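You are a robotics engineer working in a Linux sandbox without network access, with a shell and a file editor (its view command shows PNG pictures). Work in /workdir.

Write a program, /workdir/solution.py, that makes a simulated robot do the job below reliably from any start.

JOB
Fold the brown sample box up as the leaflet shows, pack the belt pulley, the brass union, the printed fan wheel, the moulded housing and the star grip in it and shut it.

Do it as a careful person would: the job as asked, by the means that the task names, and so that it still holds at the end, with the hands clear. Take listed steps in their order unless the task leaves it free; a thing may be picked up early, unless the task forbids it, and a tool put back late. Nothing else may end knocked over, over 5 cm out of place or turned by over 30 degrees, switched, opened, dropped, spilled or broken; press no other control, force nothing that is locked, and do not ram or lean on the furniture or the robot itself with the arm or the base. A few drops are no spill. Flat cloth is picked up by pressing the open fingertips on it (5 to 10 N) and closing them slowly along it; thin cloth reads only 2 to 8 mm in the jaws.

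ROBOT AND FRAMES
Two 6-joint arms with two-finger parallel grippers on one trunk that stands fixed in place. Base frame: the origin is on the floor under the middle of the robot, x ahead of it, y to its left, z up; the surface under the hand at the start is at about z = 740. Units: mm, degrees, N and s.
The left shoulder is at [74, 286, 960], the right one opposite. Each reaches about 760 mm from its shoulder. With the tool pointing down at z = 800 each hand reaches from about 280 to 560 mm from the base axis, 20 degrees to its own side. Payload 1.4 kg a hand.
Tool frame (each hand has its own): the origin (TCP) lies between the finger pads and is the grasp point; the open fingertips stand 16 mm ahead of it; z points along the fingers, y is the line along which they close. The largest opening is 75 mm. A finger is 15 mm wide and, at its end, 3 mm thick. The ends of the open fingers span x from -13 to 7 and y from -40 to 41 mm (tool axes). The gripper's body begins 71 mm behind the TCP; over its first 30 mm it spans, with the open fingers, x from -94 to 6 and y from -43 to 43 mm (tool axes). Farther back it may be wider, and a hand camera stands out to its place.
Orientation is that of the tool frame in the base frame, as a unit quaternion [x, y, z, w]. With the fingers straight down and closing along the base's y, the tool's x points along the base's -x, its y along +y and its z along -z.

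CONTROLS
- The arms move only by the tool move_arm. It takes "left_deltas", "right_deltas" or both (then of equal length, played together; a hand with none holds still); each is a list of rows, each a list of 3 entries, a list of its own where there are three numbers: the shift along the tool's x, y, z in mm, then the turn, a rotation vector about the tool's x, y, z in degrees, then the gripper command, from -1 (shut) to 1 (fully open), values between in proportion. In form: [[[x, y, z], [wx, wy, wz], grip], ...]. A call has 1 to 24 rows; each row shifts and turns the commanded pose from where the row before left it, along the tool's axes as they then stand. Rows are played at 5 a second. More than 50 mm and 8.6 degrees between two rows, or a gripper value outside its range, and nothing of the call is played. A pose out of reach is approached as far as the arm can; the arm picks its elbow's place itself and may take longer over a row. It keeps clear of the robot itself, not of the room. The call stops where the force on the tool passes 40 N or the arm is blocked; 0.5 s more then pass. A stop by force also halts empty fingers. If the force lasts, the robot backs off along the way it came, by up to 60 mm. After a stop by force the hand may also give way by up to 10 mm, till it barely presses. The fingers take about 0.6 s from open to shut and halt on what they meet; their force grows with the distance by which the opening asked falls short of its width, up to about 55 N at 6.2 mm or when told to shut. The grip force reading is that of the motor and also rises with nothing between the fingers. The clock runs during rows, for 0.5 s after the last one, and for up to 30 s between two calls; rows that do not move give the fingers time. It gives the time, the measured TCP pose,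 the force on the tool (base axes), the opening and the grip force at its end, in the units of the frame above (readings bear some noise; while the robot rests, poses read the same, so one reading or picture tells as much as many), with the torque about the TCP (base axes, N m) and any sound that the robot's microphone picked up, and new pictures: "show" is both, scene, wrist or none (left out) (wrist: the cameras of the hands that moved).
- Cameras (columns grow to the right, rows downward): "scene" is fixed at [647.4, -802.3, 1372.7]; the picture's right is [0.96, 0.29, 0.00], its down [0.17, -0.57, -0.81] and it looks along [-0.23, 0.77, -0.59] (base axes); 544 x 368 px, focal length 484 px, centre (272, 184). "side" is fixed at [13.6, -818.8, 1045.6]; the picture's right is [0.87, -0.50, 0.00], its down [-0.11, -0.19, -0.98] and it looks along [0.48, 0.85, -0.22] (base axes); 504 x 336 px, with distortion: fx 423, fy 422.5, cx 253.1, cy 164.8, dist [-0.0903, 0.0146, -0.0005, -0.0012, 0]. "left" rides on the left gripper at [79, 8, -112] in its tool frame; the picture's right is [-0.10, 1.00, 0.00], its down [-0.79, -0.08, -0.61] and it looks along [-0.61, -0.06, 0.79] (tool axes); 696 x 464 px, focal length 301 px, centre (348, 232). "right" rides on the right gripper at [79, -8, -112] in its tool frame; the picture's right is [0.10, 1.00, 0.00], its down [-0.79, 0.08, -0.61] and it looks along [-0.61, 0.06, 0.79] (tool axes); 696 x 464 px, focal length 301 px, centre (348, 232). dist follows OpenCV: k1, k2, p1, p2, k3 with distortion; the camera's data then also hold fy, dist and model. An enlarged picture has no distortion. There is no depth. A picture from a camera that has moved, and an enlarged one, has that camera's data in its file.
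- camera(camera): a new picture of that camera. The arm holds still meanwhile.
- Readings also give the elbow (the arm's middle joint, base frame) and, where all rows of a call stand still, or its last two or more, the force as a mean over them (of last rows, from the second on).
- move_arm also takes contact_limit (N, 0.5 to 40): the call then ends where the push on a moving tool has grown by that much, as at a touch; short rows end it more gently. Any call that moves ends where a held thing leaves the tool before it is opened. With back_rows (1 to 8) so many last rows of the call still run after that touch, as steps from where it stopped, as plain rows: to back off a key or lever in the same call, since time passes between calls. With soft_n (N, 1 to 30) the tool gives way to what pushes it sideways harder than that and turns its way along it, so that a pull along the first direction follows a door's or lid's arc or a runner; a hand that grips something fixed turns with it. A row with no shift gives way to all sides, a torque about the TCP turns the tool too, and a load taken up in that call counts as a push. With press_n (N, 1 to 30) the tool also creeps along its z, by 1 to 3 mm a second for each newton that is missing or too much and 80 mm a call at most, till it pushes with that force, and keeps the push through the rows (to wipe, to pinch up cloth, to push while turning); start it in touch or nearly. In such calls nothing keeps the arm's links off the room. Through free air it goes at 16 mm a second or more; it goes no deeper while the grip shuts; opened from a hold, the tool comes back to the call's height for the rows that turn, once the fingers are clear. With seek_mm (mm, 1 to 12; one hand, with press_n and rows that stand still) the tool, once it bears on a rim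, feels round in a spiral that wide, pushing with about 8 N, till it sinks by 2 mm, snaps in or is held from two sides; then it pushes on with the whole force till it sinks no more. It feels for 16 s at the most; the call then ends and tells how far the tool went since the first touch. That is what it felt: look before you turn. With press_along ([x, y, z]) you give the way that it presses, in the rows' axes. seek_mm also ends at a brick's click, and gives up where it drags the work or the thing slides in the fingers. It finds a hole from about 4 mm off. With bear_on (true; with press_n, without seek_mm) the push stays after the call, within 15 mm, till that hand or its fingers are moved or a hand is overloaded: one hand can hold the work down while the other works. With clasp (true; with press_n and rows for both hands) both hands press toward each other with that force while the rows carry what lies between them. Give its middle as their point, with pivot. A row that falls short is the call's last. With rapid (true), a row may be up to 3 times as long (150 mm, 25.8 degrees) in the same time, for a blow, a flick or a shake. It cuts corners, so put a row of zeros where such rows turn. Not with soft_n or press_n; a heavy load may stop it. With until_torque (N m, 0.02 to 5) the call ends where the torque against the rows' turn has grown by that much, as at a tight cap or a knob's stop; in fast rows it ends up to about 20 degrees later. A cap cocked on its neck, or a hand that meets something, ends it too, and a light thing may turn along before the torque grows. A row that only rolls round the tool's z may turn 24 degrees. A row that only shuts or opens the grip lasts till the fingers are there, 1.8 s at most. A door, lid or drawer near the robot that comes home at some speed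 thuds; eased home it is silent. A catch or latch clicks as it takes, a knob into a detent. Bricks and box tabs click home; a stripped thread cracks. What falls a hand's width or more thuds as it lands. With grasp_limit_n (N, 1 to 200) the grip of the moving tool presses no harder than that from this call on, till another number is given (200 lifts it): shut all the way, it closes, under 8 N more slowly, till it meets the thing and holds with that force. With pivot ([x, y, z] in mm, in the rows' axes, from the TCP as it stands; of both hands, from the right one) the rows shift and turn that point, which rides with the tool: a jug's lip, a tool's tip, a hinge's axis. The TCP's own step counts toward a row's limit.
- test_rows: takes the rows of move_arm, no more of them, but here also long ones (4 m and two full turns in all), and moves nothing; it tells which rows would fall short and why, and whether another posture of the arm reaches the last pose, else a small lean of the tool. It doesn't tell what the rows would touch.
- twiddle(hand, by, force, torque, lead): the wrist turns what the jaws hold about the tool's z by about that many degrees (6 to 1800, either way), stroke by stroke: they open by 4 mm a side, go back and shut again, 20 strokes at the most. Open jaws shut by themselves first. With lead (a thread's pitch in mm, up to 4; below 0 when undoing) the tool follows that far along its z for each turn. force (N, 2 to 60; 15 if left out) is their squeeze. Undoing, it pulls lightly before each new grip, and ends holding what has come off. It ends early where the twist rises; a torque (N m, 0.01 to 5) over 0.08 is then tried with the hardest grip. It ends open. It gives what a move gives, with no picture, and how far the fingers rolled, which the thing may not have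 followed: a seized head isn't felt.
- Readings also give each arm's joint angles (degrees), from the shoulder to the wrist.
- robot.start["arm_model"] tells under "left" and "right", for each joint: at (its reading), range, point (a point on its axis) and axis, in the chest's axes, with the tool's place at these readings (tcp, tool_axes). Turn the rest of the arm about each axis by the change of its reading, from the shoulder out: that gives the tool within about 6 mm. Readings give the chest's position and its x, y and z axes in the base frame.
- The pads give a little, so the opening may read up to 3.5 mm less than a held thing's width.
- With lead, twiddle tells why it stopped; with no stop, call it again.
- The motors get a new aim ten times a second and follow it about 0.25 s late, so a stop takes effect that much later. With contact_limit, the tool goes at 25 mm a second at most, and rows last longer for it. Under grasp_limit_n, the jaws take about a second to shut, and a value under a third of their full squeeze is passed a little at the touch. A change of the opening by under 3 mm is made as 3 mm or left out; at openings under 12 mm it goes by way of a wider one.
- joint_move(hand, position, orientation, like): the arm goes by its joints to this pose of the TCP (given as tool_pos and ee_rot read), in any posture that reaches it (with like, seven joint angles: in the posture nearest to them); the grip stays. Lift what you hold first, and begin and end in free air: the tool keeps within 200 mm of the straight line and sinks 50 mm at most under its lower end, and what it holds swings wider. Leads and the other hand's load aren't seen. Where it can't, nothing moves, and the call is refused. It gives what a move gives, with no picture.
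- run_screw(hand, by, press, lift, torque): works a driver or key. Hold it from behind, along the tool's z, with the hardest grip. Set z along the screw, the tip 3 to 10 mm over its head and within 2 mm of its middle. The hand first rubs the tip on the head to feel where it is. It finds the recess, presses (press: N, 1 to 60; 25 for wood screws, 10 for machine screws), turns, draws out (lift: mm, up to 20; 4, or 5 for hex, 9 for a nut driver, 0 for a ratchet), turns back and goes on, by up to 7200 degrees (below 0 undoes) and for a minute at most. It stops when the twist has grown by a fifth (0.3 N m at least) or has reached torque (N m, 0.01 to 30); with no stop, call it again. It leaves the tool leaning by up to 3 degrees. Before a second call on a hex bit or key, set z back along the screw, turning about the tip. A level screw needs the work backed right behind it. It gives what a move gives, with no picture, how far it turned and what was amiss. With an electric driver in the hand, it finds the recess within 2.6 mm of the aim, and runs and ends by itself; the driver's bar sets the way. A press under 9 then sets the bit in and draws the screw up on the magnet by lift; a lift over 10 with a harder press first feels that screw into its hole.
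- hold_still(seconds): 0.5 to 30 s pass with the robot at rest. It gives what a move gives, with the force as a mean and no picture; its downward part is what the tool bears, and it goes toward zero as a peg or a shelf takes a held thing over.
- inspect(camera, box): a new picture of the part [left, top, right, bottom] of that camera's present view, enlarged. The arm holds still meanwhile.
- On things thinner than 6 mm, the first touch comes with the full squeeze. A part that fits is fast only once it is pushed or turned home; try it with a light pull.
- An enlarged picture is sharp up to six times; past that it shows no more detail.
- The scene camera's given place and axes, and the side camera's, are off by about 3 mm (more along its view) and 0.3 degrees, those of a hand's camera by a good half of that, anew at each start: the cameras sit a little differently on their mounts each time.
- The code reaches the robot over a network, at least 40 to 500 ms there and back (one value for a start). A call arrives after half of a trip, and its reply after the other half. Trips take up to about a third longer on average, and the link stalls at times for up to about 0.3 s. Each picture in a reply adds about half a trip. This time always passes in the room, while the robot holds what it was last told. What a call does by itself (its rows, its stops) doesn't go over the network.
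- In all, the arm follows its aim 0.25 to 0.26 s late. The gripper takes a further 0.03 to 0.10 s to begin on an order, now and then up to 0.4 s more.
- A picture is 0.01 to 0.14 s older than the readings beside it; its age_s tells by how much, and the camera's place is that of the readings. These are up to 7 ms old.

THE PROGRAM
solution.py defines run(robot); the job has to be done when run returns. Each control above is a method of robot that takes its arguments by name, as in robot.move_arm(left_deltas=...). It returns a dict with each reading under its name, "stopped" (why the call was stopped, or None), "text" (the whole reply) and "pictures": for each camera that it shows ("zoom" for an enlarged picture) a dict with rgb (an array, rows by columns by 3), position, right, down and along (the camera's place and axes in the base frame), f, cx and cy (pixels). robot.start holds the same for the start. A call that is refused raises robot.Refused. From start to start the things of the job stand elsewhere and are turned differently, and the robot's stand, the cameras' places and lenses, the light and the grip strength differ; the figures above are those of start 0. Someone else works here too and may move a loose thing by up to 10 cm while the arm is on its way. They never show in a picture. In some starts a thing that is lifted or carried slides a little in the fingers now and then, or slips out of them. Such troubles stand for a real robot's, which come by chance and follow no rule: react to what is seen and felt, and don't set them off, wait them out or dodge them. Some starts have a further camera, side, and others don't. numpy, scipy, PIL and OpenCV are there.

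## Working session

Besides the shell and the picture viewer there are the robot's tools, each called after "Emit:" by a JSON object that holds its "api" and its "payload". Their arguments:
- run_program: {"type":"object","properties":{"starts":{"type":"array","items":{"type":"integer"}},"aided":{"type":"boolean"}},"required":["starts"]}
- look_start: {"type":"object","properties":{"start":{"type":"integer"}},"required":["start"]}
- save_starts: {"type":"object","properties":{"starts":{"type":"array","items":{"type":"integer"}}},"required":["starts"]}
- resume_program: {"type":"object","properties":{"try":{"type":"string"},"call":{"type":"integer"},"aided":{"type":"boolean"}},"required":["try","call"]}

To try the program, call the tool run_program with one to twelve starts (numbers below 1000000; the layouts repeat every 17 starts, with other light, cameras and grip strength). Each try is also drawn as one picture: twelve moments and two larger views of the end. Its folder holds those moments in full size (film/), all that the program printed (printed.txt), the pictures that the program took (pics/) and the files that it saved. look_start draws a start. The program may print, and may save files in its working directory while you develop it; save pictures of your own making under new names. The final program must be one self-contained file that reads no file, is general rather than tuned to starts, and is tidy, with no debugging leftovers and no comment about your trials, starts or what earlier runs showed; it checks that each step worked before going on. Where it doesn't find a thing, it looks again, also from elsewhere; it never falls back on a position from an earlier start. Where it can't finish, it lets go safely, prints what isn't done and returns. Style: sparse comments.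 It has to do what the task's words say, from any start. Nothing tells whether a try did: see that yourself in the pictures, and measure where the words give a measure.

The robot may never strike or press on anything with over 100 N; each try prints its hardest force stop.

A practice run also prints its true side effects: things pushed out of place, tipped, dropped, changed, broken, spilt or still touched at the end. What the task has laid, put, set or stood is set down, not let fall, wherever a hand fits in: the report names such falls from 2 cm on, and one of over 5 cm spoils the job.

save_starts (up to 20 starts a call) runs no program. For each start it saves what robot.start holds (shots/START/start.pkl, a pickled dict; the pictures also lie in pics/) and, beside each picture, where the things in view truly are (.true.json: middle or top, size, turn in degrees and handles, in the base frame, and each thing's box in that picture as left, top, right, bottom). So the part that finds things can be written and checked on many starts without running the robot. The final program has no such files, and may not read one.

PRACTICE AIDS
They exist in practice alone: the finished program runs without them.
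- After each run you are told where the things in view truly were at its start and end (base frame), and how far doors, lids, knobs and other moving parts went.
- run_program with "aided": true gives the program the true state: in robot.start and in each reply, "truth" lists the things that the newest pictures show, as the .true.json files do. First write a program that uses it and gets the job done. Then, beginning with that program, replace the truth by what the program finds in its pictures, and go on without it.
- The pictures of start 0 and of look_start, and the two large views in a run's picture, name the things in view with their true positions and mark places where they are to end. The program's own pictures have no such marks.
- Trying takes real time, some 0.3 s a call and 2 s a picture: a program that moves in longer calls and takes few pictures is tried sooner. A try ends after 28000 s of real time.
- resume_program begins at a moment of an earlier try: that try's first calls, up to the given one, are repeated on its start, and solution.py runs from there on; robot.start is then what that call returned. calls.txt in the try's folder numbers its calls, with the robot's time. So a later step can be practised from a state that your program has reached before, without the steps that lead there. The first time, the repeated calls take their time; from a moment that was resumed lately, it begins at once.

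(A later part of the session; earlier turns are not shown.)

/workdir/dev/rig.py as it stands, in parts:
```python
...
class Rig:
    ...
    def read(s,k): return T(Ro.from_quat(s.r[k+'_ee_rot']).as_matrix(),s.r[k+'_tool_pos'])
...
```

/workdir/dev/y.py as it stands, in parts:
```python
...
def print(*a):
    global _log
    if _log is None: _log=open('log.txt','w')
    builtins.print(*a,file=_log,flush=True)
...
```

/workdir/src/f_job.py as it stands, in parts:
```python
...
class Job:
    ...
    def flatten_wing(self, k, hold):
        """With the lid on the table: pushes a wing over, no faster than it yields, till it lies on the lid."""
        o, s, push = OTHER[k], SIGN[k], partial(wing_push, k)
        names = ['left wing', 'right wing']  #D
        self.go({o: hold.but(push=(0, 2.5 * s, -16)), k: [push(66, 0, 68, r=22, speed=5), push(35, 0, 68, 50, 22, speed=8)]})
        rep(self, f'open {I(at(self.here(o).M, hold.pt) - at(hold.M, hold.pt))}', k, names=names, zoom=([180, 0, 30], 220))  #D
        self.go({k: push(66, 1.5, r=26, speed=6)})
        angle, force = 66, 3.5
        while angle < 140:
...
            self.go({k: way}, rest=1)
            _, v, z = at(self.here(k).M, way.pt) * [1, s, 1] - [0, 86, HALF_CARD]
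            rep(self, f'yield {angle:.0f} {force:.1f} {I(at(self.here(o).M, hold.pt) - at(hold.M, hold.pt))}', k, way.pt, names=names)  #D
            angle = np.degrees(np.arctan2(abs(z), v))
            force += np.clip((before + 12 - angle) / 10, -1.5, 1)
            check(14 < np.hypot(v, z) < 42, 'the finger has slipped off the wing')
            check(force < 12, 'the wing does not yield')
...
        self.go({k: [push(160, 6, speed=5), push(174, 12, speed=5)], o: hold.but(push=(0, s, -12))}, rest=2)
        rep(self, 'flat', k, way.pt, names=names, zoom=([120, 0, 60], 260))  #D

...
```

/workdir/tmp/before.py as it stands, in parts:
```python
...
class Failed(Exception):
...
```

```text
truly, at the start (base frame, mm): brown sample box middle [384.0, 44.0, 741.0], turned -88.0 degrees; belt pulley middle [307.0, 280.0, 748.0], turned -70.0 degrees; brown sample box inside top [385.0, 44.0, 743.0], turned -88.0 degrees; brass union middle [472.0, 298.0, 749.0], turned -17.0 degrees; printed fan wheel middle [322.0, -202.0, 749.0], turned -103.0 degrees; moulded housing middle [426.0, -161.0, 748.0], turned 89.0 degrees; star grip middle [350.0, -282.0, 749.0], turned -93.0 degrees; brown sample box right front ear middle [293.0, -73.0, 741.0], turned to -0.0 degrees (shut 90.0, open 0.0); brown sample box left front ear middle [286.0, 155.0, 741.0], turned to -0.0 degrees (shut 90.0, open 0.0); brown sample box front wall middle [292.0, 41.0, 741.0], turned to -0.0 degrees (shut 90.0, open 0.0); brown sample box left side middle [380.0, 158.0, 741.0], turned to 0.0 degrees (shut 90.0, open 0.0); brown sample box wall top middle [266.0, 40.0, 741.0], turned to -0.0 degrees (shut 90.0, open 0.0); brown sample box right side middle [387.0, -70.0, 741.0], turned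 to 0.0 degrees (shut 90.0, open 0.0); brown sample box inner wall middle [241.0, 40.0, 741.0], turned to 0.0 degrees (shut 90.0, open 0.0); brown sample box left back ear middle [471.0, 161.0, 741.0], turned to 0.0 degrees (shut 90.0, open 0.0); brown sample box back wall middle [475.0, 47.0, 741.0], turned to -0.0 degrees (shut 90.0, open 0.0)
truly, at the end (base frame, mm): brown sample box middle [343.0, 1.0, 741.0], turned -92.0 degrees; belt pulley middle [321.0, 48.0, 751.0], turned 155.0 degrees; brown sample box inside top [344.0, 1.0, 743.0], turned -92.0 degrees; brass union middle [375.0, 27.0, 752.0], turned 147.0 degrees; printed fan wheel middle [315.0, -41.0, 752.0], turned -66.0 degrees; moulded housing middle [329.0, 1.0, 751.0], turned -92.0 degrees; star grip middle [371.0, -22.0, 752.0], turned 70.0 degrees; brown sample box right lid wing middle [344.0, -84.0, 766.0], turned to 99.0 degrees (shut 90.0, open 0.0); brown sample box right side middle [339.0, -90.0, 764.0], turned to 91.2 degrees (shut 90.0, open 0.0); brown sample box left lid wing middle [351.0, 84.0, 767.0], turned to 103.2 degrees (shut 90.0, open 0.0); brown sample box left side middle [346.0, 92.0, 764.0], turned to 89.7 degrees (shut 90.0, open 0.0); brown sample box right back ear middle [406.0, -67.0, 763.0], turned to 89.4 degrees (shut 90.0, open 0.0); brown sample box left back ear middle [411.0, 64.0, 764.0], turned to 89.4 degrees (shut 90.0, open 0.0); brown sample box lid middle [350.0, 1.0, 783.0], turned to 95.5 degrees (shut 90.0, open 0.0); brown sample box right front ear middle [274.0, -59.0, 763.0], turned to 89.6 degrees (shut 90.0, open 0.0); brown sample box left front ear middle [279.0, 66.0, 764.0], turned to 89.6 degrees (shut 90.0, open 0.0)
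truly, parts that move: brown sample box right front ear turns from 90 (shut) to 0 (open) degrees: -0 at the start, -3.9 to 112.8 on the way, 89.6 at the end; brown sample box left front ear turns from 90 (shut) to 0 (open) degrees: -0 at the start, -2.7 to 115.8 on the way, 89.6 at the end; brown sample box front wall turns from 90 (shut) to 0 (open) degrees: -0 at the start, -0.1 to 90.7 on the way, 89.4 at the end; brown sample box left side turns from 90 (shut) to 0 (open) degrees: 0 at the start, -0.1 to 135.8 on the way, 89.7 at the end; brown sample box wall top turns from 90 (shut) to 0 (open) degrees: -0 at the start, -0 to 97.5 on the way, 86.6 at the end; brown sample box right side turns from 90 (shut) to 0 (open) degrees: 0 at the start, 0 to 136.5 on the way, 91.2 at the end; brown sample box inner wall turns from 90 (shut) to 0 (open) degrees: 0 at the start, 0 to 109.9 on the way, 92.5 at the end; brown sample box left back ear turns from 90 (shut) to 0 (open) degrees: 0 at the start, -2.7 to 172 on the way, 89.4 at the end

start 6014: the program ran to its end; ended at 801 s after 260 calls; force stops 0; side effects: none; picture: runs/098_start6014/film.png
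truly, at the start (base frame, mm): brown sample box middle [404.0, -59.0, 741.0], turned -89.0 degrees; belt pulley middle [320.0, 217.0, 748.0], turned -58.0 degrees; brown sample box inside top [406.0, -59.0, 743.0], turned -89.0 degrees; brass union middle [452.0, 261.0, 749.0], turned -21.0 degrees; printed fan wheel middle [285.0, -249.0, 749.0], turned -98.0 degrees; moulded housing middle [430.0, -262.0, 748.0], turned 105.0 degrees; star grip middle [356.0, -331.0, 749.0], turned -88.0 degrees; brown sample box left front ear middle [307.0, 53.0, 741.0], turned to -0.0 degrees (shut 90.0, open 0.0); brown sample box left side middle [401.0, 55.0, 741.0], turned to 0.0 degrees (shut 90.0, open 0.0); brown sample box right front ear middle [313.0, -175.0, 741.0], turned to -0.0 degrees (shut 90.0, open 0.0); brown sample box front wall middle [312.0, -61.0, 741.0], turned to -0.0 degrees (shut 90.0, open 0.0); brown sample box wall top middle [286.0, -62.0, 741.0], turned to -0.0 degrees (shut 90.0, open 0.0); brown sample box inner wall middle [261.0, -62.0, 741.0], turned to 0.0 degrees (shut 90.0, open 0.0); brown sample box left back ear middle [492.0, 58.0, 741.0], turned to 0.0 degrees (shut 90.0, open 0.0); brown sample box right side middle [407.0, -173.0, 741.0], turned to 0.0 degrees (shut 90.0, open 0.0); brown sample box back wall middle [496.0, -56.0, 741.0], turned to -0.0 degrees (shut 90.0, open 0.0)
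truly, at the end (base frame, mm): brown sample box middle [340.0, -8.0, 741.0], turned -90.0 degrees; belt pulley middle [369.0, 16.0, 751.0], turned 167.0 degrees; brown sample box inside top [342.0, -8.0, 743.0], turned -90.0 degrees; brass union middle [312.0, 35.0, 752.0], turned -90.0 degrees; printed fan wheel middle [316.0, -58.0, 752.0], turned 13.0 degrees; moulded housing middle [324.0, -16.0, 751.0], turned -83.0 degrees; star grip middle [374.0, -37.0, 752.0], turned 37.0 degrees; brown sample box left lid wing middle [345.0, 75.0, 767.0], turned to 103.3 degrees (shut 90.0, open 0.0); brown sample box right lid wing middle [345.0, -92.0, 767.0], turned to 99.6 degrees (shut 90.0, open 0.0); brown sample box left side middle [340.0, 84.0, 764.0], turned to 90.1 degrees (shut 90.0, open 0.0); brown sample box right side middle [340.0, -99.0, 764.0], turned to 89.9 degrees (shut 90.0, open 0.0); brown sample box right back ear middle [406.0, -74.0, 764.0], turned to 89.4 degrees (shut 90.0, open 0.0); brown sample box left back ear middle [406.0, 58.0, 764.0], turned to 89.4 degrees (shut 90.0, open 0.0); brown sample box lid middle [347.0, -8.0, 783.0], turned to 95.3 degrees (shut 90.0, open 0.0); brown sample box left front ear middle [274.0, 55.0, 764.0], turned to 89.6 degrees (shut 90.0, open 0.0); brown sample box right front ear middle [274.0, -71.0, 764.0], turned to 89.6 degrees (shut 90.0, open 0.0)
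truly, parts that move: brown sample box left front ear turns from 90 (shut) to 0 (open) degrees: -0 at the start, -4 to 116.2 on the way, 89.6 at the end; brown sample box left side turns from 90 (shut) to 0 (open) degrees: 0 at the start, -0.1 to 136.5 on the way, 90.1 at the end; brown sample box right front ear turns from 90 (shut) to 0 (open) degrees: -0 at the start, -2.8 to 112.9 on the way, 89.6 at the end; brown sample box front wall turns from 90 (shut) to 0 (open) degrees: -0 at the start, -0.1 to 90.7 on the way, 89.4 at the end; brown sample box wall top turns from 90 (shut) to 0 (open) degrees: -0 at the start, -0 to 97.5 on the way, 86.8 at the end; brown sample box inner wall turns from 90 (shut) to 0 (open) degrees: 0 at the start, 0 to 109.6 on the way, 92.3 at the end; brown sample box left back ear turns from 90 (shut) to 0 (open) degrees: 0 at the start, -4 to 172 on the way, 89.4 at the end; brown sample box right side turns from 90 (shut) to 0 (open) degrees: 0 at the start, -0.1 to 135.8 on the way, 89.9 at the end

start 6015: the program ran to its end; ended at 796 s after 284 calls; force stops 0; side effects: none; picture: runs/098_start6015/film.png
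truly, at the start (base frame, mm): brown sample box middle [506.0, -98.0, 741.0], turned -122.0 degrees; belt pulley middle [379.0, 165.0, 748.0], turned -119.0 degrees; brown sample box inside top [507.0, -99.0, 743.0], turned -122.0 degrees; brass union middle [477.0, 191.0, 749.0], turned 0.0 degrees; printed fan wheel middle [402.0, -300.0, 749.0], turned -63.0 degrees; moulded housing middle [479.0, -280.0, 748.0], turned 83.0 degrees; star grip middle [463.0, -336.0, 749.0], turned -94.0 degrees; brown sample box inner wall middle [385.0, -22.0, 741.0], turned to 0.0 degrees (shut 90.0, open 0.0); brown sample box wall top middle [406.0, -35.0, 741.0], turned to -0.0 degrees (shut 90.0, open 0.0); brown sample box front wall middle [428.0, -49.0, 741.0], turned to -0.0 degrees (shut 90.0, open 0.0); brown sample box right front ear middle [365.0, -144.0, 741.0], turned to -0.0 degrees (shut 90.0, open 0.0); brown sample box left front ear middle [487.0, 48.0, 741.0], turned to -0.0 degrees (shut 90.0, open 0.0); brown sample box right side middle [445.0, -195.0, 741.0], turned to 0.0 degrees (shut 90.0, open 0.0); brown sample box right back ear middle [522.0, -243.0, 741.0], turned to 0.0 degrees (shut 90.0, open 0.0); brown sample box left side middle [567.0, -2.0, 741.0], turned to 0.0 degrees (shut 90.0, open 0.0); brown sample box back wall middle [583.0, -147.0, 741.0], turned to -0.0 degrees (shut 90.0, open 0.0)
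truly, at the end (base frame, mm): brown sample box middle [338.0, -3.0, 741.0], turned -89.0 degrees; belt pulley middle [313.0, 41.0, 751.0], turned 113.0 degrees; brown sample box inside top [339.0, -3.0, 743.0], turned -89.0 degrees; brass union middle [368.0, 19.0, 752.0], turned -89.0 degrees; printed fan wheel middle [311.0, -49.0, 752.0], turned 74.0 degrees; moulded housing middle [366.0, -25.0, 751.0], turned -89.0 degrees; star grip middle [322.0, -2.0, 752.0], turned 73.0 degrees; brown sample box right lid wing middle [345.0, -87.0, 766.0], turned to 99.0 degrees (shut 90.0, open 0.0); brown sample box right side middle [340.0, -94.0, 764.0], turned to 90.2 degrees (shut 90.0, open 0.0); brown sample box left lid wing middle [341.0, 80.0, 767.0], turned to 103.3 degrees (shut 90.0, open 0.0); brown sample box left side middle [336.0, 88.0, 764.0], turned to 91.0 degrees (shut 90.0, open 0.0); brown sample box right back ear middle [405.0, -67.0, 764.0], turned to 89.4 degrees (shut 90.0, open 0.0); brown sample box left back ear middle [402.0, 64.0, 763.0], turned to 89.4 degrees (shut 90.0, open 0.0); brown sample box lid middle [345.0, -3.0, 783.0], turned to 95.5 degrees (shut 90.0, open 0.0); brown sample box right front ear middle [273.0, -67.0, 764.0], turned to 89.6 degrees (shut 90.0, open 0.0); brown sample box left front ear middle [271.0, 58.0, 763.0], turned to 89.6 degrees (shut 90.0, open 0.0)
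truly, parts that move: brown sample box inner wall turns from 90 (shut) to 0 (open) degrees: 0 at the start, 0 to 109.6 on the way, 93.6 at the end; brown sample box wall top turns from 90 (shut) to 0 (open) degrees: -0 at the start, -0.2 to 95.7 on the way, 85.4 at the end; brown sample box front wall turns from 90 (shut) to 0 (open) degrees: -0 at the start, -0.1 to 90.7 on the way, 89.4 at the end; brown sample box right front ear turns from 90 (shut) to 0 (open) degrees: -0 at the start, -3.4 to 113 on the way, 89.6 at the end; brown sample box left front ear turns from 90 (shut) to 0 (open) degrees: -0 at the start, -2.3 to 117.2 on the way, 89.6 at the end; brown sample box right side turns from 90 (shut) to 0 (open) degrees: 0 at the start, -0.1 to 136.2 on the way, 90.2 at the end; brown sample box right back ear turns from 90 (shut) to 0 (open) degrees: 0 at the start, -3.4 to 171.4 on the way, 89.4 at the end; brown sample box left side turns from 90 (shut) to 0 (open) degrees: 0 at the start, -0.1 to 135.6 on the way, 91 at the end

start 6016: the program ran to its end; ended at 766 s after 259 calls; force stops 0; side effects: none; picture: runs/098_start6016/film.png
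truly, at the start (base frame, mm): brown sample box middle [355.0, -99.0, 741.0], turned -64.0 degrees; belt pulley middle [289.0, 200.0, 748.0], turned -103.0 degrees; brown sample box inside top [356.0, -99.0, 743.0], turned -64.0 degrees; brass union middle [389.0, 201.0, 749.0], turned -5.0 degrees; printed fan wheel middle [292.0, -302.0, 749.0], turned -95.0 degrees; moulded housing middle [401.0, -298.0, 748.0], turned 101.0 degrees; star grip middle [327.0, -382.0, 749.0], turned -96.0 degrees; brown sample box left side middle [305.0, 3.0, 741.0], turned to 0.0 degrees (shut 90.0, open 0.0); brown sample box left front ear middle [220.0, -38.0, 741.0], turned to -0.0 degrees (shut 90.0, open 0.0); brown sample box left back ear middle [387.0, 43.0, 741.0], turned to 0.0 degrees (shut 90.0, open 0.0); brown sample box right front ear middle [320.0, -243.0, 741.0], turned to -0.0 degrees (shut 90.0, open 0.0); brown sample box inner wall middle [226.0, -162.0, 741.0], turned to 0.0 degrees (shut 90.0, open 0.0); brown sample box wall top middle [249.0, -151.0, 741.0], turned to -0.0 degrees (shut 90.0, open 0.0); brown sample box front wall middle [272.0, -139.0, 741.0], turned to -0.0 degrees (shut 90.0, open 0.0); brown sample box right side middle [405.0, -202.0, 741.0], turned to 0.0 degrees (shut 90.0, open 0.0); brown sample box back wall middle [437.0, -59.0, 741.0], turned to -0.0 degrees (shut 90.0, open 0.0)
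truly, at the end (base frame, mm): brown sample box middle [341.0, -9.0, 741.0], turned -91.0 degrees; belt pulley middle [318.0, 42.0, 751.0], turned 126.0 degrees; brown sample box inside top [343.0, -9.0, 743.0], turned -91.0 degrees; brass union middle [374.0, 21.0, 752.0], turned -91.0 degrees; printed fan wheel middle [316.0, -56.0, 752.0], turned 3.0 degrees; moulded housing middle [326.0, -11.0, 751.0], turned -92.0 degrees; star grip middle [373.0, -34.0, 752.0], turned -37.0 degrees; brown sample box left lid wing middle [348.0, 74.0, 767.0], turned to 103.3 degrees (shut 90.0, open 0.0); brown sample box right lid wing middle [345.0, -93.0, 766.0], turned to 98.4 degrees (shut 90.0, open 0.0); brown sample box left side middle [343.0, 83.0, 764.0], turned to 89.7 degrees (shut 90.0, open 0.0); brown sample box right side middle [340.0, -100.0, 764.0], turned to 90.7 degrees (shut 90.0, open 0.0); brown sample box left back ear middle [409.0, 56.0, 764.0], turned to 89.4 degrees (shut 90.0, open 0.0); brown sample box right back ear middle [406.0, -76.0, 764.0], turned to 89.4 degrees (shut 90.0, open 0.0); brown sample box lid middle [348.0, -9.0, 783.0], turned to 95.4 degrees (shut 90.0, open 0.0); brown sample box right front ear middle [274.0, -70.0, 764.0], turned to 89.6 degrees (shut 90.0, open 0.0); brown sample box left front ear middle [277.0, 55.0, 764.0], turned to 89.6 degrees (shut 90.0, open 0.0)
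truly, parts that move: brown sample box left side turns from 90 (shut) to 0 (open) degrees: 0 at the start, -0.1 to 135.1 on the way, 89.7 at the end; brown sample box left front ear turns from 90 (shut) to 0 (open) degrees: -0 at the start, -1.6 to 118.7 on the way, 89.6 at the end; brown sample box left back ear turns from 90 (shut) to 0 (open) degrees: 0 at the start, -1.6 to 172 on the way, 89.4 at the end; brown sample box right front ear turns from 90 (shut) to 0 (open) degrees: -0 at the start, -3.3 to 112.7 on the way, 89.6 at the end; brown sample box inner wall turns from 90 (shut) to 0 (open) degrees: 0 at the start, 0 to 108.4 on the way, 94.7 at the end; brown sample box wall top turns from 90 (shut) to 0 (open) degrees: -0 at the start, -0 to 93.5 on the way, 84.3 at the end; brown sample box front wall turns from 90 (shut) to 0 (open) degrees: -0 at the start, -0.1 to 90.7 on the way, 89.4 at the end; brown sample box right side turns from 90 (shut) to 0 (open) degrees: 0 at the start, 0 to 136.1 on the way, 90.7 at the end
```

```bash
cd /workdir; dev/sum 098 130 8; python3 - <<'E'
import glob,re,numpy as np
for d in sorted(glob.glob('/workdir/runs/098_*')):
    L=open(d+'/log.txt').read().split('\n')
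    y=[l for l in L if ' yield ' in l];F=[float(l.split()[3]) for l in y]
    sw=[[float(x) for x in l.split('|')[0].replace(':','').split()[2:]] for l in L if ' swing ' in l];sw=np.array(sw)
    print(d[-4:],'n',len(y),'Fmax',max(F),'Fend',[F[i] for i in range(len(F)) if i==len(F)-1 or y[i+1].split()[2]=='66' and y[i].split()[2]!='66' and int(y[i].split()[2])>100],'flat',[l.split('|')[1].strip() for l in L if ' flat ' in l and 'ear' not in l],'lag',np.linalg.norm(sw[:,:3],axis=1).round(),'brace',np.linalg.norm(sw[:,3:],axis=1).max().round(),[l.split('|')[0].split()[2:]+l.split('|')[-1].split()[:2] for l in L if 'looked' in l])
E
```

```text
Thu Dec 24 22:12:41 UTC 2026
== 098_start6005 # shut 262 861 | 292 seen 89 90 | dB -3 4 1 0 | (30.9) 95.5
STOP 189 stopped in row 6 (left hand): the held thing left the tool; the commanded pose is now the measured one
189 slipped | -20 228 24 | F 0 -0 0 w 21 | dB -3 4 1 0 |
STOP 204 stopped in row 24 (left hand): the held thing left the tool; the commanded pose is now the measured one
204 slipped | -24 160 29 | F 0 0 1 w 21 | dB -4 4 1 0 |
== 098_start6006 # shut 256 817 | 287 seen 86 92 | dB 18 3 0 0 | (30.5) 95.4
== 098_start6007 # shut 242 719 | 272 seen 89 90 | dB -6 -2 -1 0 | (28.4) 95.2
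== 098_start6008 # shut 234 711 | 264 seen 86 92 | dB -5 9 0 0 | (30.9) 94.0
== 098_start6009 # shut 239 717 | 269 seen 89 90 | dB 11 1 -0 0 | (28.2) 95.5
== 098_start6010 # shut 251 795 | 282 seen 89 92 | dB 6 2 1 0 | (29.5) 95.5
== 098_start6011 # shut 233 687 | 263 seen 88 90 | dB -13 4 -0 0 | (28.2) 95.5
== 098_start6012 # shut 244 700 | 275 seen 88 91 | dB 12 -1 -1 0 | (27.8) 95.5
== 098_start6013 # shut 240 790 | 278 seen 88 91 | dB 5 -1 -0 0 | (29.1) 95.5
== 098_start6014 # shut 230 719 | 260 seen 88 90 | dB 3 -2 -0 0 | (29.4) 95.3
== 098_start6015 # shut 252 718 | 284 seen 87 92 | dB 3 -3 -0 0 | (27.8) 95.5
== 098_start6016 # shut 228 684 | 259 seen 89 90 | dB -7 -12 -1 0 | (28.3) 95.4
6005 n 16 Fmax 7.2 Fend [6.0, 4.4] flat ['190 65 9', '188 -61 8'] lag [ 4.  6.  7.  5.  4.  6.  4. 10.] brace 1.0 [['98', '98', '103.5', '99.6']]
6006 n 17 Fmax 6.2 Fend [5.9, 5.5] flat ['189 59 6', '191 -63 6'] lag [ 2.  6.  7.  5.  5. 10.  9. 12.] brace 0.0 [['98', '98', '103.6', '99.3']]
6007 n 15 Fmax 7.3 Fend [5.6, 5.3] flat ['188 59 10', '188 -62 9'] lag [6. 6. 5. 6. 4. 9. 6. 7.] brace 1.0 [['98', '98', '103.6', '98.1']]
6008 n 18 Fmax 7.4 Fend [6.4, 6.2] flat ['187 67 10', '188 -67 7'] lag [ 5.  5.  6.  7.  6. 10.  7. 12.] brace 1.0 [['97', '98', '103.6', '99.6']]
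6009 n 18 Fmax 7.0 Fend [6.9, 5.7] flat ['189 63 8', '187 -67 7'] lag [ 3.  5.  6.  5.  4.  7.  5. 10.] brace 0.0 [['98', '98', '103.5', '99.9']]
6010 n 18 Fmax 7.3 Fend [6.3, 5.7] flat ['189 62 10', '187 -65 7'] lag [ 3.  7.  7.  7.  6. 10.  6. 11.] brace 1.0 [['98', '98', '103.6', '100.5']]
6011 n 19 Fmax 7.5 Fend [6.8, 6.1] flat ['186 68 9', '188 -68 9'] lag [ 7.  9. 10.  9.  8. 12.  9. 15.] brace 1.0 [['98', '98', '103.6', '98.8']]
6012 n 18 Fmax 8.0 Fend [7.3, 5.2] flat ['191 66 6', '188 -64 9'] lag [5. 6. 6. 5. 2. 4. 3. 8.] brace 0.0 [['98', '98', '103.6', '98.9']]
6013 n 16 Fmax 7.2 Fend [5.7, 6.0] flat ['188 58 9', '185 -64 8'] lag [ 7. 10.  9.  9.  7.  9. 10. 14.] brace 1.0 [['98', '98', '103.5', '99.5']]
6014 n 19 Fmax 8.1 Fend [7.8, 6.0] flat ['187 68 8', '188 -67 7'] lag [ 5.  7.  7.  7.  6. 13.  9. 13.] brace 1.0 [['97', '98', '103.6', '100.2']]
6015 n 18 Fmax 7.0 Fend [6.9, 5.6] flat ['190 64 7', '186 -69 8'] lag [ 7.  8. 11.  8.  7. 12.  7. 16.] brace 1.0 [['98', '98', '103.5', '99.6']]
6016 n 17 Fmax 7.4 Fend [7.4, 5.7] flat ['189 68 8', '186 -65 10'] lag [ 6.  7.  8.  6.  5.  8.  7. 12.] brace 1.0 [['98', '98', '103.6', '98.6']]
```

```bash
cd /workdir && cat > dev/abortwing.py <<'E'
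_check=check;_n=[0]
def check(c,t):
    if t=='the wing does not yield':
        _n[0]+=1
        if _n[0] in (6,21): raise Failed('forced')
    _check(c,t)
E
dev/b ZOOM=False until=wings TRIES=4 add=dev/abortwing.py from=090_start3402:wings
```

```text
resume 090_start3402 call 180
```

Emit:
{"api": "resume_program", "payload": {"try": "090_start3402", "call": 180, "aided": true}}

```text
start 3402: the program ran to its end; ended at 685 s after 88 calls; force stops 0; side effects: return box right dust is still touched; return box left dust is still touched; picture: runs/099_start3402/film.png
truly, at the start (base frame, mm): brown sample box middle [339.0, -88.0, 741.0], turned -63.0 degrees; belt pulley middle [302.0, 163.0, 748.0], turned -105.0 degrees; brown sample box inside top [341.0, -87.0, 743.0], turned -63.0 degrees; brass union middle [423.0, 174.0, 749.0], turned 13.0 degrees; printed fan wheel middle [252.0, -282.0, 749.0], turned -109.0 degrees; moulded housing middle [346.0, -291.0, 748.0], turned 84.0 degrees; star grip middle [339.0, -355.0, 749.0], turned -93.0 degrees; brown sample box left side middle [288.0, 14.0, 741.0], turned to 0.0 degrees (shut 90.0, open 0.0); brown sample box left front ear middle [204.0, -28.0, 741.0], turned to -0.0 degrees (shut 90.0, open 0.0); brown sample box left back ear middle [370.0, 55.0, 741.0], turned to 0.0 degrees (shut 90.0, open 0.0); brown sample box right front ear middle [306.0, -232.0, 741.0], turned to -0.0 degrees (shut 90.0, open 0.0); brown sample box front wall middle [257.0, -129.0, 741.0], turned to -0.0 degrees (shut 90.0, open 0.0); brown sample box right side middle [390.0, -190.0, 741.0], turned to 0.0 degrees (shut 90.0, open 0.0); brown sample box back wall middle [421.0, -47.0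, 741.0], turned to -0.0 degrees (shut 90.0, open 0.0); brown sample box wall top middle [234.0, -140.0, 741.0], turned to -0.0 degrees (shut 90.0, open 0.0); brown sample box inner wall middle [211.0, -152.0, 741.0], turned to 0.0 degrees (shut 90.0, open 0.0)
truly, at the end (base frame, mm): brown sample box middle [376.0, -3.0, 778.0], turned -92.0 degrees; belt pulley middle [294.0, 231.0, 748.0], turned -94.0 degrees; brown sample box inside top [378.0, -3.0, 778.0], turned -92.0 degrees; brass union middle [421.0, 228.0, 749.0], turned 13.0 degrees; printed fan wheel middle [252.0, -282.0, 749.0], turned -109.0 degrees; moulded housing middle [346.0, -291.0, 748.0], turned 84.0 degrees; star grip middle [339.0, -355.0, 749.0], turned -93.0 degrees; brown sample box right lid wing middle [543.0, -100.0, 758.0], turned to 80.4 degrees (shut 90.0, open 0.0); brown sample box left lid wing middle [549.0, 62.0, 749.0], turned to 152.3 degrees (shut 90.0, open 0.0); brown sample box lid middle [544.0, -10.0, 741.0], turned to 0.0 degrees (shut 90.0, open 0.0); brown sample box lid flap middle [615.0, -13.0, 758.0], turned to 64.2 degrees (shut 90.0, open 0.0); brown sample box left back ear middle [446.0, 60.0, 763.0], turned to 89.0 degrees (shut 90.0, open 0.0); brown sample box back wall middle [457.0, -6.0, 742.0], turned to 31.4 degrees (shut 90.0, open 0.0); brown sample box right back ear middle [441.0, -72.0, 762.0], turned to 88.6 degrees (shut 90.0, open 0.0); brown sample box left side middle [391.0, 88.0, 797.0], turned to 89.2 degrees (shut 90.0, open 0.0); brown sample box right side middle [384.0, -95.0, 797.0], turned to 90.3 degrees (shut 90.0, open 0.0)
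truly, parts that move: brown sample box left side turns from 90 (shut) to 0 (open) degrees: 0 at the start, 0 to 89.5 on the way, 89.2 at the end; brown sample box left front ear turns from 90 (shut) to 0 (open) degrees: -0 at the start, -0 to 89.6 on the way, 89.6 at the end; brown sample box left back ear turns from 90 (shut) to 0 (open) degrees: 0 at the start, 0 to 90 on the way, 89 at the end; brown sample box right front ear turns from 90 (shut) to 0 (open) degrees: -0 at the start, -0 to 89.6 on the way, 89.6 at the end; brown sample box front wall turns from 90 (shut) to 0 (open) degrees: -0 at the start, -0 to 89.5 on the way, 89.4 at the end; brown sample box right side turns from 90 (shut) to 0 (open) degrees: 0 at the start, 0 to 90.6 on the way, 90.3 at the end; brown sample box back wall turns from 90 (shut) to 0 (open) degrees: -0 at the start, -0 to 39.1 on the way, 31.4 at the end; brown sample box wall top turns from 90 (shut) to 0 (open) degrees: -0 at the start, -0 to 86.2 on the way, 85.2 at the end
```

```bash
cd /workdir && dev/lg 1 | grep -v CLASH | cut -c1-130
```

```text
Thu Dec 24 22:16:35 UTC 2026
== runs/099_start3402
# wings 180 516
183 pinched | 155 104 86 | F -1 -1 1 w 2 | dB 6 -1 -1 0 | 36.4 35.5 37.1 2.8 64.8
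184 rocked | 191 89 23 | F 12 -6 -1 w 2 | dB 19 -2 -1 33 | 79.8 79.5 34.2 -1.7 64.6
185 open 5 -1 6 | 186 86 17 | F -2 -0 -3 w 50 | dB 19 -5 0 34 | 38.9 80.1
187 yield 66 3.5 5 -1 6 | 186 92 30 | F 2 -4 -1 w 22 | dB 20 -7 0 35 | 69.1 83.5
188 yield 78 3.5 5 -1 6 | 186 92 29 | F -0 -4 1 w 22 | dB 19 -7 0 34 | 70.3 83.0
189 yield 78 4.5 5 -1 6 | 186 91 27 | F -1 -5 1 w 23 | dB 19 -6 0 34 | 71.8 82.4
190 yield 78 5.5 5 -1 6 | 186 91 25 | F -3 -6 1 w 23 | dB 19 -6 0 34 | 73.8 81.7
191 yield 78 6.5 5 -1 6 | 186 89 26 | F 4 -8 1 w 23 | dB 19 -6 0 34 | 79.1 82.0
192 yield 83 7.1 5 -1 6 | 186 85 26 | F 0 -7 0 w 23 | dB 19 -6 0 34 | 91.5 81.9
FAILED 192 forced ['fold_wings', 'flatten_wing', 'check']
  look 199 left [231   2] [-22.    5.7   0.2]
200 recovered 364 -4 2 84 85 94 35 2 69 90 86 90 43 90 85 90 43 | dB 6 -2 -1 0 |
209 pinched | 161 102 78 | F -1 -1 2 w 2 | dB 7 -2 -1 0 | 44.9 43.8 32.7 -0.1 64.5
210 rocked | 194 90 27 | F 1 -1 -2 w 2 | dB 23 -2 -1 31 | 79.4 79.4 32.5 -2.0 64.5
211 open 9 -2 7 | 189 82 22 | F 4 -2 -1 w 50 | dB 24 -5 0 33 | 46.5 80.3
213 yield 66 3.5 9 -2 7 | 188 91 28 | F 2 -5 1 w 22 | dB 24 -7 0 33 | 71.0 82.4
214 yield 79 3.4 9 -2 7 | 188 90 29 | F 2 -4 1 w 22 | dB 24 -7 0 33 | 74.7 82.4
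215 yield 82 4.3 9 -2 7 | 188 88 27 | F -0 -4 -0 w 22 | dB 24 -6 0 33 | 79.9 81.9
216 yield 85 5.2 9 -2 7 | 188 86 27 | F -2 -5 0 w 22 | dB 24 -6 0 33 | 88.0 81.7
217 yield 91 5.8 9 -2 7 | 188 85 25 | F 4 -7 -0 w 22 | dB 24 -5 0 33 | 92.9 80.9
218 yield 93 6.8 9 -2 7 | 189 81 23 | F 1 -6 0 w 22 | dB 24 -5 0 33 | 103.4 80.4
219 yield 103 7.0 9 -2 7 | 188 76 21 | F -2 -4 -3 w 22 | dB 24 -5 0 33 | 118.8 80.3
220 yield 117 6.8 9 -2 7 | 189 72 19 | F 2 -5 -4 w 22 | dB 24 -5 0 33 | 131.8 80.3
221 yield 129 6.8 9 -2 7 | 189 67 13 | F 0 -4 -5 w 22 | dB 24 -5 0 33 | 154.8 80.3
222 flat | 190 65 8 | F 0 -2 -14 w 21 | dB 24 -5 0 33 | 172.0 79.9
223 open 2 7 3 | 186 -84 16 | F 3 1 0 w 50 | dB 24 -5 0 33 | 172.0 47.1
225 yield 66 3.5 2 7 3 | 185 -95 25 | F 7 5 2 w 23 | dB 24 -5 0 33 | 172.0 76.3
226 yield 68 4.5 2 7 3 | 185 -93 24 | F -4 3 0 w 23 | dB 24 -5 0 33 | 172.0 82.1
227 yield 73 5.2 2 7 3 | 185 -91 26 | F 1 5 3 w 23 | dB 24 -5 0 33 | 172.0 89.0
228 yield 79 5.8 2 7 3 | 185 -86 26 | F -0 5 1 w 23 | dB 24 -5 0 33 | 172.0 100.3
229 yield 90 5.9 2 7 3 | 185 -83 24 | F 1 6 0 w 23 | dB 24 -5 0 33 | 172.0 109.3
230 yield 99 6.2 2 7 3 | 186 -79 23 | F 1 5 -1 w 23 | dB 24 -5 0 33 | 172.0 119.9
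FAILED 230 forced ['fold_wings', 'flatten_wing', 'check']
238 recovered 348 -5 -0 89 85 94 29 0 69 89 86 89 58 90 86 89 58 | dB 5 -2 -1 0 |
242 pinched | 166 93 77 | F -0 -1 0 w 2 | dB 9 -3 2 2 | 79.2 61.1 31.0 -2.5 64.2
243 rocked | 197 90 26 | F -7 2 -2 w 2 | dB 25 -2 1 31 | 80.4 79.3 30.9 -2.3 64.2
244 open 6 1 12 | 192 82 23 | F 5 -1 -2 w 50 | dB 26 -2 1 31 | 89.5 79.8
246 yield 66 3.5 6 2 12 | 189 75 35 | F 7 -3 1 w 22 | dB 26 -2 1 31 | 116.4 79.8
247 yield 108 2.0 6 2 12 | 189 66 30 | F 5 -3 -1 w 22 | dB 26 -2 1 31 | 134.6 79.8
248 yield 126 1.4 6 2 12 | 190 61 23 | F 5 -2 -1 w 22 | dB 26 -2 1 31 | 147.7 79.8
249 yield 139 1.3 6 2 12 | 190 59 18 | F 4 -3 -2 w 22 | dB 26 -2 1 31 | 155.7 79.8
FAILED 249 the finger has missed the wing ['fold_wings', 'flatten_wing', 'check', 'check']
  look 256 left [225   6] [-11.6  -3.    0.1]
257 recovered 354 -1 -2 85 85 94 31 -0 64 89 86 89 103 89 85 90 58 | dB 5 -2 0 0 |
261 pinched | 161 93 80 | F -1 -0 -0 w 2 | dB 7 -1 0 1 | 79.8 60.2 31.5 -1.1 64.2
262 rocked | 194 91 24 | F 12 -4 -1 w 2 | dB 21 -2 0 31 | 80.4 79.6 31.5 -2.3 64.2
263 open 7 1 8 | 188 84 20 | F -6 1 1 w 50 | dB 21 -2 0 31 | 83.8 80.4
265 yield 66 3.5 7 1 7 | 186 77 32 | F -3 0 1 w 22 | dB 22 -2 0 31 | 113.4 80.4
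266 yield 107 2.0 7 1 7 | 186 67 29 | F 5 -2 -1 w 22 | dB 22 -2 0 31 | 130.3 80.4
267 yield 124 1.5 7 1 7 | 186 63 25 | F 3 -2 -1 w 22 | dB 22 -2 0 31 | 141.2 80.4
268 yield 135 1.6 7 1 7 | 186 60 20 | F -1 -1 -2 w 22 | dB 22 -2 0 31 | 152.3 80.4
FAILED 268 the finger has missed the wing ['fold_wings', 'flatten_wing', 'check', 'check']
```

```bash
cd /workdir && python3 - <<'E'
p='src/f_job.py';s=open(p).read()
s=s.replace("        check(force > 2.5, 'the finger has missed the wing')\n","").replace("angle, force = 66, 3.5","angle, force = 66, 2")
open(p,'w').write(s)
E
sed -i 's/(6,21)/(8,27)/' dev/abortwing.py; sed -n '/def flatten_wing/,/def fold_wings/p' src/f_job.py | grep -v '#D'; dev/b ZOOM=False until=wings TRIES=4 add=dev/abortwing.py from=090_start3402:wings
```

```text
    def flatten_wing(self, k, hold):
        """With the lid on the table: pushes a wing over, no faster than it yields, till it lies on the lid."""
        o, s, push = OTHER[k], SIGN[k], partial(wing_push, k)
        self.go({o: hold.but(push=(0, 2.5 * s, -16)), k: [push(66, 0, 68, r=22, speed=5), push(35, 0, 68, 50, 22, speed=8)]})
        self.go({k: push(66, 1.5, r=26, speed=6)})
        angle, force = 66, 2
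        while angle < 140:
            way, before = push(angle + 15, force, r=np.interp(angle, [80, 115], [30, 27]), speed=5), angle
            self.go({k: way}, rest=1)
            _, v, z = at(self.here(k).M, way.pt) * [1, s, 1] - [0, 86, HALF_CARD]
            angle = np.degrees(np.arctan2(abs(z), v))
            force += np.clip((before + 12 - angle) / 10, -1.5, 1)
            check(14 < np.hypot(v, z) < 42, 'the finger has slipped off the wing')
            check(force < 12, 'the wing does not yield')
        self.go({k: [push(160, 6, speed=5), push(174, 12, speed=5)], o: hold.but(push=(0, s, -12))}, rest=2)

    def fold_wings(self):
resume 090_start3402 call 180
```

Emit:
{"api": "resume_program", "payload": {"try": "090_start3402", "call": 180, "aided": true}}

```text
start 3402: the program ran to its end; ended at 730 s after 113 calls; force stops 1, the hardest at 40 N; side effects: none; picture: runs/100_start3402/film.png
truly, at the start (base frame, mm): brown sample box middle [339.0, -88.0, 741.0], turned -63.0 degrees; belt pulley middle [302.0, 163.0, 748.0], turned -105.0 degrees; brown sample box inside top [341.0, -87.0, 743.0], turned -63.0 degrees; brass union middle [423.0, 174.0, 749.0], turned 13.0 degrees; printed fan wheel middle [252.0, -282.0, 749.0], turned -109.0 degrees; moulded housing middle [346.0, -291.0, 748.0], turned 84.0 degrees; star grip middle [339.0, -355.0, 749.0], turned -93.0 degrees; brown sample box left side middle [288.0, 14.0, 741.0], turned to 0.0 degrees (shut 90.0, open 0.0); brown sample box left front ear middle [204.0, -28.0, 741.0], turned to -0.0 degrees (shut 90.0, open 0.0); brown sample box left back ear middle [370.0, 55.0, 741.0], turned to 0.0 degrees (shut 90.0, open 0.0); brown sample box right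 front ear middle [306.0, -232.0, 741.0], turned to -0.0 degrees (shut 90.0, open 0.0); brown sample box front wall middle [257.0, -129.0, 741.0], turned to -0.0 degrees (shut 90.0, open 0.0); brown sample box right side middle [390.0, -190.0, 741.0], turned to 0.0 degrees (shut 90.0, open 0.0); brown sample box back wall middle [421.0, -47.0, 741.0], turned to -0.0 degrees (shut 90.0, open 0.0); brown sample box wall top middle [234.0, -140.0, 741.0], turned to -0.0 degrees (shut 90.0, open 0.0); brown sample box inner wall middle [211.0, -152.0, 741.0], turned to 0.0 degrees (shut 90.0, open 0.0)
truly, at the end (base frame, mm): brown sample box middle [359.0, -18.0, 741.0], turned -89.0 degrees; belt pulley middle [294.0, 231.0, 748.0], turned -94.0 degrees; brown sample box inside top [360.0, -18.0, 743.0], turned -89.0 degrees; brass union middle [421.0, 228.0, 749.0], turned 13.0 degrees; printed fan wheel middle [252.0, -282.0, 749.0], turned -109.0 degrees; moulded housing middle [346.0, -291.0, 748.0], turned 84.0 degrees; star grip middle [339.0, -355.0, 749.0], turned -93.0 degrees; brown sample box left lid wing middle [512.0, 72.0, 815.0], turned to 83.8 degrees (shut 90.0, open 0.0); brown sample box right lid wing middle [515.0, -106.0, 815.0], turned to 79.8 degrees (shut 90.0, open 0.0); brown sample box left back ear middle [424.0, 49.0, 764.0], turned to 88.9 degrees (shut 90.0, open 0.0); brown sample box right back ear middle [426.0, -84.0, 764.0], turned to 88.6 degrees (shut 90.0, open 0.0); brown sample box lid middle [520.0, -16.0, 800.0], turned to -0.0 degrees (shut 90.0, open 0.0); brown sample box right side middle [360.0, -110.0, 764.0], turned to 90.2 degrees (shut 90.0, open 0.0); brown sample box left side middle [358.0, 73.0, 764.0],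 turned to 89.1 degrees (shut 90.0, open 0.0); brown sample box back wall middle [447.0, -17.0, 754.0], turned to 32.2 degrees (shut 90.0, open 0.0); brown sample box lid flap middle [572.0, -16.0, 852.0], turned to 63.6 degrees (shut 90.0, open 0.0)
truly, parts that move: brown sample box left side turns from 90 (shut) to 0 (open) degrees: 0 at the start, 0 to 89.5 on the way, 89.1 at the end; brown sample box left front ear turns from 90 (shut) to 0 (open) degrees: -0 at the start, -0 to 89.6 on the way, 89.6 at the end; brown sample box left back ear turns from 90 (shut) to 0 (open) degrees: 0 at the start, 0 to 90 on the way, 88.9 at the end; brown sample box right front ear turns from 90 (shut) to 0 (open) degrees: -0 at the start, -0 to 89.6 on the way, 89.6 at the end; brown sample box front wall turns from 90 (shut) to 0 (open) degrees: -0 at the start, -0 to 89.5 on the way, 89.4 at the end; brown sample box right side turns from 90 (shut) to 0 (open) degrees: 0 at the start, 0 to 90.6 on the way, 90.2 at the end; brown sample box back wall turns from 90 (shut) to 0 (open) degrees: -0 at the start, -0 to 39.1 on the way, 32.2 at the end; brown sample box wall top turns from 90 (shut) to 0 (open) degrees: -0 at the start, -0 to 86.2 on the way, 85.1 at the end
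```

```bash
cd /workdir && dev/lg 1 | grep -v CLASH | cut -c1-130
```

```text
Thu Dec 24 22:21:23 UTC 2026
== runs/100_start3402
# wings 180 516
183 pinched | 155 104 88 | F -0 -1 -1 w 2 | dB 7 -4 -1 0 | 35.7 36.2 37.3 2.9 64.8
184 rocked | 191 88 26 | F 6 -3 -2 w 2 | dB 18 -4 -1 33 | 79.1 80.0 34.5 -1.7 64.6
185 open 4 -2 4 | 188 84 18 | F 6 -2 -1 w 50 | dB 19 -6 -1 34 | 38.0 80.8
187 yield 66 2.0 4 -2 4 | 188 95 26 | F 2 -3 1 w 23 | dB 19 -8 -1 35 | 61.8 83.5
188 yield 71 2.7 4 -2 4 | 188 92 26 | F 10 -6 -1 w 23 | dB 19 -8 -1 35 | 68.0 83.0
189 yield 77 3.3 4 -2 4 | 188 90 30 | F 3 -4 -1 w 23 | dB 20 -9 -1 35 | 69.4 84.0
190 yield 82 4.0 4 -2 4 | 188 89 29 | F 3 -6 -0 w 23 | dB 19 -8 -1 35 | 70.6 83.5
191 yield 83 5.0 4 -2 4 | 188 89 25 | F -2 -5 -0 w 23 | dB 19 -7 -1 35 | 72.9 82.5
192 yield 83 6.0 4 -2 4 | 188 88 25 | F -3 -6 1 w 23 | dB 19 -7 -1 35 | 75.3 82.4
193 yield 85 7.0 4 -2 4 | 187 86 25 | F 0 -7 0 w 23 | dB 19 -7 0 35 | 83.2 82.2
194 yield 90 7.6 4 -2 4 | 187 82 23 | F -2 -6 -1 w 23 | dB 19 -7 0 35 | 96.7 81.6
FAILED 194 forced ['fold_wings', 'flatten_wing', 'check']
  look 201 left [233   4] [-19.4   9.6   0.1]
202 recovered 365 -8 2 88 85 94 36 2 69 90 86 90 46 90 85 90 44 | dB 5 -2 -0 0 |
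211 pinched | 160 100 81 | F -1 0 1 w 2 | dB 7 -3 -0 1 | 46.9 44.9 33.8 -0.9 64.0
212 rocked | 194 91 25 | F -8 3 0 w 2 | dB 23 -3 -0 33 | 79.5 79.0 33.4 -2.3 64.0
213 open 6 0 6 | 190 85 20 | F 14 -3 -2 w 50 | dB 24 -4 1 34 | 49.6 80.2
215 yield 66 2.0 6 0 7 | 190 94 30 | F 2 -3 1 w 22 | dB 24 -6 1 34 | 69.8 83.1
216 yield 75 2.3 6 0 7 | 190 93 30 | F 1 -4 1 w 22 | dB 24 -6 1 34 | 70.9 82.8
217 yield 76 3.3 6 0 7 | 190 92 30 | F -7 -1 0 w 22 | dB 24 -6 1 34 | 75.9 82.6
218 yield 79 4.2 6 0 7 | 190 90 30 | F 2 -5 1 w 22 | dB 24 -6 1 34 | 81.8 82.6
219 yield 83 5.0 6 0 6 | 190 87 30 | F 2 -5 0 w 22 | dB 24 -6 1 34 | 88.5 82.5
220 yield 87 5.8 6 0 6 | 190 85 26 | F -10 -4 1 w 22 | dB 24 -5 1 34 | 97.6 81.2
221 yield 93 6.3 6 0 6 | 189 82 23 | F 3 -7 -0 w 22 | dB 23 -5 1 34 | 104.8 80.3
222 yield 100 6.9 6 0 6 | 189 78 22 | F -2 -5 -1 w 22 | dB 23 -5 1 34 | 116.8 80.2
223 yield 111 7.0 6 0 6 | 189 74 20 | F 2 -7 -2 w 22 | dB 23 -5 1 34 | 130.9 80.2
224 yield 123 7.0 6 0 6 | 190 71 17 | F -0 -5 -4 w 22 | dB 23 -5 1 34 | 142.7 80.2
225 yield 134 7.1 6 0 6 | 189 68 10 | F 11 -7 -5 w 22 | dB 23 -5 1 34 | 163.2 80.1
226 flat | 191 67 9 | F 3 -3 -13 w 22 | dB 23 -5 1 34 | 172.0 80.1
STOP 227 stopped in row 2 (right hand): the force on the tool passed its limit at 40 N (the readings are from after the stop); the
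FAILED 227 the arm was stopped ['fold_wings', 'flatten_wing', 'go']
  look 234 left [172   7] [4.9 8.8 0.2]
235 recovered 346 -11 1 88 85 94 35 1 69 90 86 89 48 89 85 89 38 | dB 5 -2 -0 0 |
239 pinched | 165 91 75 | F 3 -1 0 w 2 | dB 6 -7 1 2 | 79.9 46.6 30.4 -2.7 63.6
240 rocked | 192 89 25 | F 2 -2 -3 w 2 | dB 20 -6 1 30 | 80.3 79.1 30.4 -2.1 63.6
241 open 4 1 3 | 189 82 24 | F 2 -1 -0 w 50 | dB 20 -4 0 30 | 82.2 80.2
243 yield 66 2.0 5 1 3 | 188 84 32 | F 3 -2 -1 w 22 | dB 21 -4 0 31 | 99.2 80.2
244 yield 95 0.5 5 1 3 | 188 79 31 | F 3 -2 -1 w 22 | dB 21 -4 0 31 | 108.3 80.2
245 yield 103 0.8 5 1 3 | 187 77 28 | F 3 -3 -1 w 22 | dB 21 -4 0 31 | 116.0 80.2
246 yield 109 1.4 5 1 3 | 187 73 26 | F 3 -3 -2 w 22 | dB 21 -4 0 31 | 125.1 80.2
247 yield 119 1.7 5 1 3 | 188 70 24 | F 2 -2 -2 w 22 | dB 21 -4 0 31 | 131.6 80.2
248 yield 124 2.3 5 1 3 | 187 67 21 | F -0 -1 -2 w 22 | dB 21 -4 0 31 | 141.2 80.2
249 yield 134 2.6 5 1 3 | 187 64 16 | F 3 -3 -3 w 22 | dB 21 -4 0 31 | 152.8 80.2
250 flat | 189 61 9 | F 2 -3 -14 w 22 | dB 21 -4 0 31 | 172.0 80.1
251 open 1 3 4 | 185 -84 18 | F 1 1 -1 w 50 | dB 21 -4 0 31 | 172.0 47.7
253 yield 66 2.0 1 3 4 | 186 -94 24 | F 3 3 2 w 23 | dB 21 -4 0 31 | 172.0 72.7
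FAILED 253 forced ['fold_wings', 'flatten_wing', 'check']
261 recovered 348 -17 1 89 85 94 30 -0 59 89 87 88 93 89 86 89 46 | dB 5 -3 0 0 |
265 pinched | 166 93 76 | F 2 -1 -0 w 2 | dB 9 -2 0 2 | 79.8 45.7 31.1 -1.2 63.6
266 rocked | 192 91 24 | F 3 -1 -2 w 2 | dB 21 -3 0 30 | 80.3 79.0 31.1 -2.3 63.6
267 open 3 1 7 | 187 83 22 | F 12 -4 -2 w 50 | dB 23 -2 0 31 | 83.9 79.3
269 yield 66 2.0 3 1 7 | 189 83 34 | F -4 1 -0 w 22 | dB 23 -2 0 31 | 105.1 79.3
270 yield 96 0.5 3 1 7 | 189 80 30 | F 3 -2 -2 w 22 | dB 23 -2 0 31 | 113.4 79.3
271 yield 103 1.0 3 1 7 | 188 77 28 | F 3 -2 -0 w 22 | dB 23 -2 0 31 | 118.9 79.3
272 yield 108 1.7 3 1 7 | 188 74 27 | F -1 -1 -2 w 22 | dB 23 -2 0 31 | 127.3 79.3
273 yield 116 2.1 3 1 7 | 188 70 23 | F 1 -3 -2 w 22 | dB 23 -2 0 31 | 137.0 79.2
274 yield 126 2.3 3 1 7 | 188 67 21 | F 0 -1 -3 w 22 | dB 23 -2 0 31 | 144.8 79.2
275 yield 134 2.7 3 1 7 | 188 65 17 | F 3 -2 -3 w 22 | dB 23 -2 0 31 | 153.5 79.2
276 flat | 190 62 10 | F -1 -1 -13 w 21 | dB 23 -2 0 31 | 172.0 79.1
277 open 2 4 4 | 189 -83 23 | F 3 0 -1 w 50 | dB 23 -2 0 31 | 172.0 47.7
279 yield 66 2.0 2 4 4 | 188 -94 25 | F 2 2 2 w 22 | dB 23 -2 0 31 | 172.0 72.2
280 yield 72 2.6 2 4 4 | 188 -92 26 | F 0 3 1 w 22 | dB 23 -2 0 31 | 172.0 74.5
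281 yield 75 3.5 2 4 4 | 188 -89 27 | F -2 3 1 w 22 | dB 23 -2 0 31 | 172.0 81.0
282 yield 83 3.9 2 4 4 | 187 -88 27 | F 0 5 -0 w 22 | dB 23 -2 0 31 | 172.0 85.3
283 yield 86 4.8 2 4 4 | 187 -83 27 | F 4 5 -1 w 22 | dB 23 -2 0 31 | 172.0 95.8
284 yield 96 5.0 2 4 4 | 187 -79 26 | F -1 5 -1 w 22 | dB 23 -2 0 31 | 172.0 106.2
285 yield 105 5.3 2 4 4 | 187 -74 25 | F 2 5 -2 w 22 | dB 23 -2 0 31 | 172.0 118.4
286 yield 117 5.3 2 4 4 | 188 -70 22 | F 2 4 -5 w 22 | dB 23 -2 0 31 | 172.0 130.3
287 yield 128 5.4 2 4 4 | 187 -66 19 | F 5 4 -5 w 22 | dB 23 -2 0 31 | 172.0 143.2
288 yield 139 5.5 2 4 4 | 188 -63 16 | F 1 2 -4 w 21 | dB 23 -2 0 31 | 172.0 153.1
289 flat | 188 -60 9 | F 2 4 -13 w 21 | dB 23 -2 0 31 | 172.0 172.0
291 rocked back | 161 93 79 | F -4 1 1 w 2 | dB 11 -1 0 4 | 80.1 79.9 31.5 1.5 63.6
292 rest | dB 11 -1 0 0 | 83.8 79.8 32.2 -0.0 63.6
293 seen 79 77 | dB 5 -2 0 0 | 83.8 79.8
```

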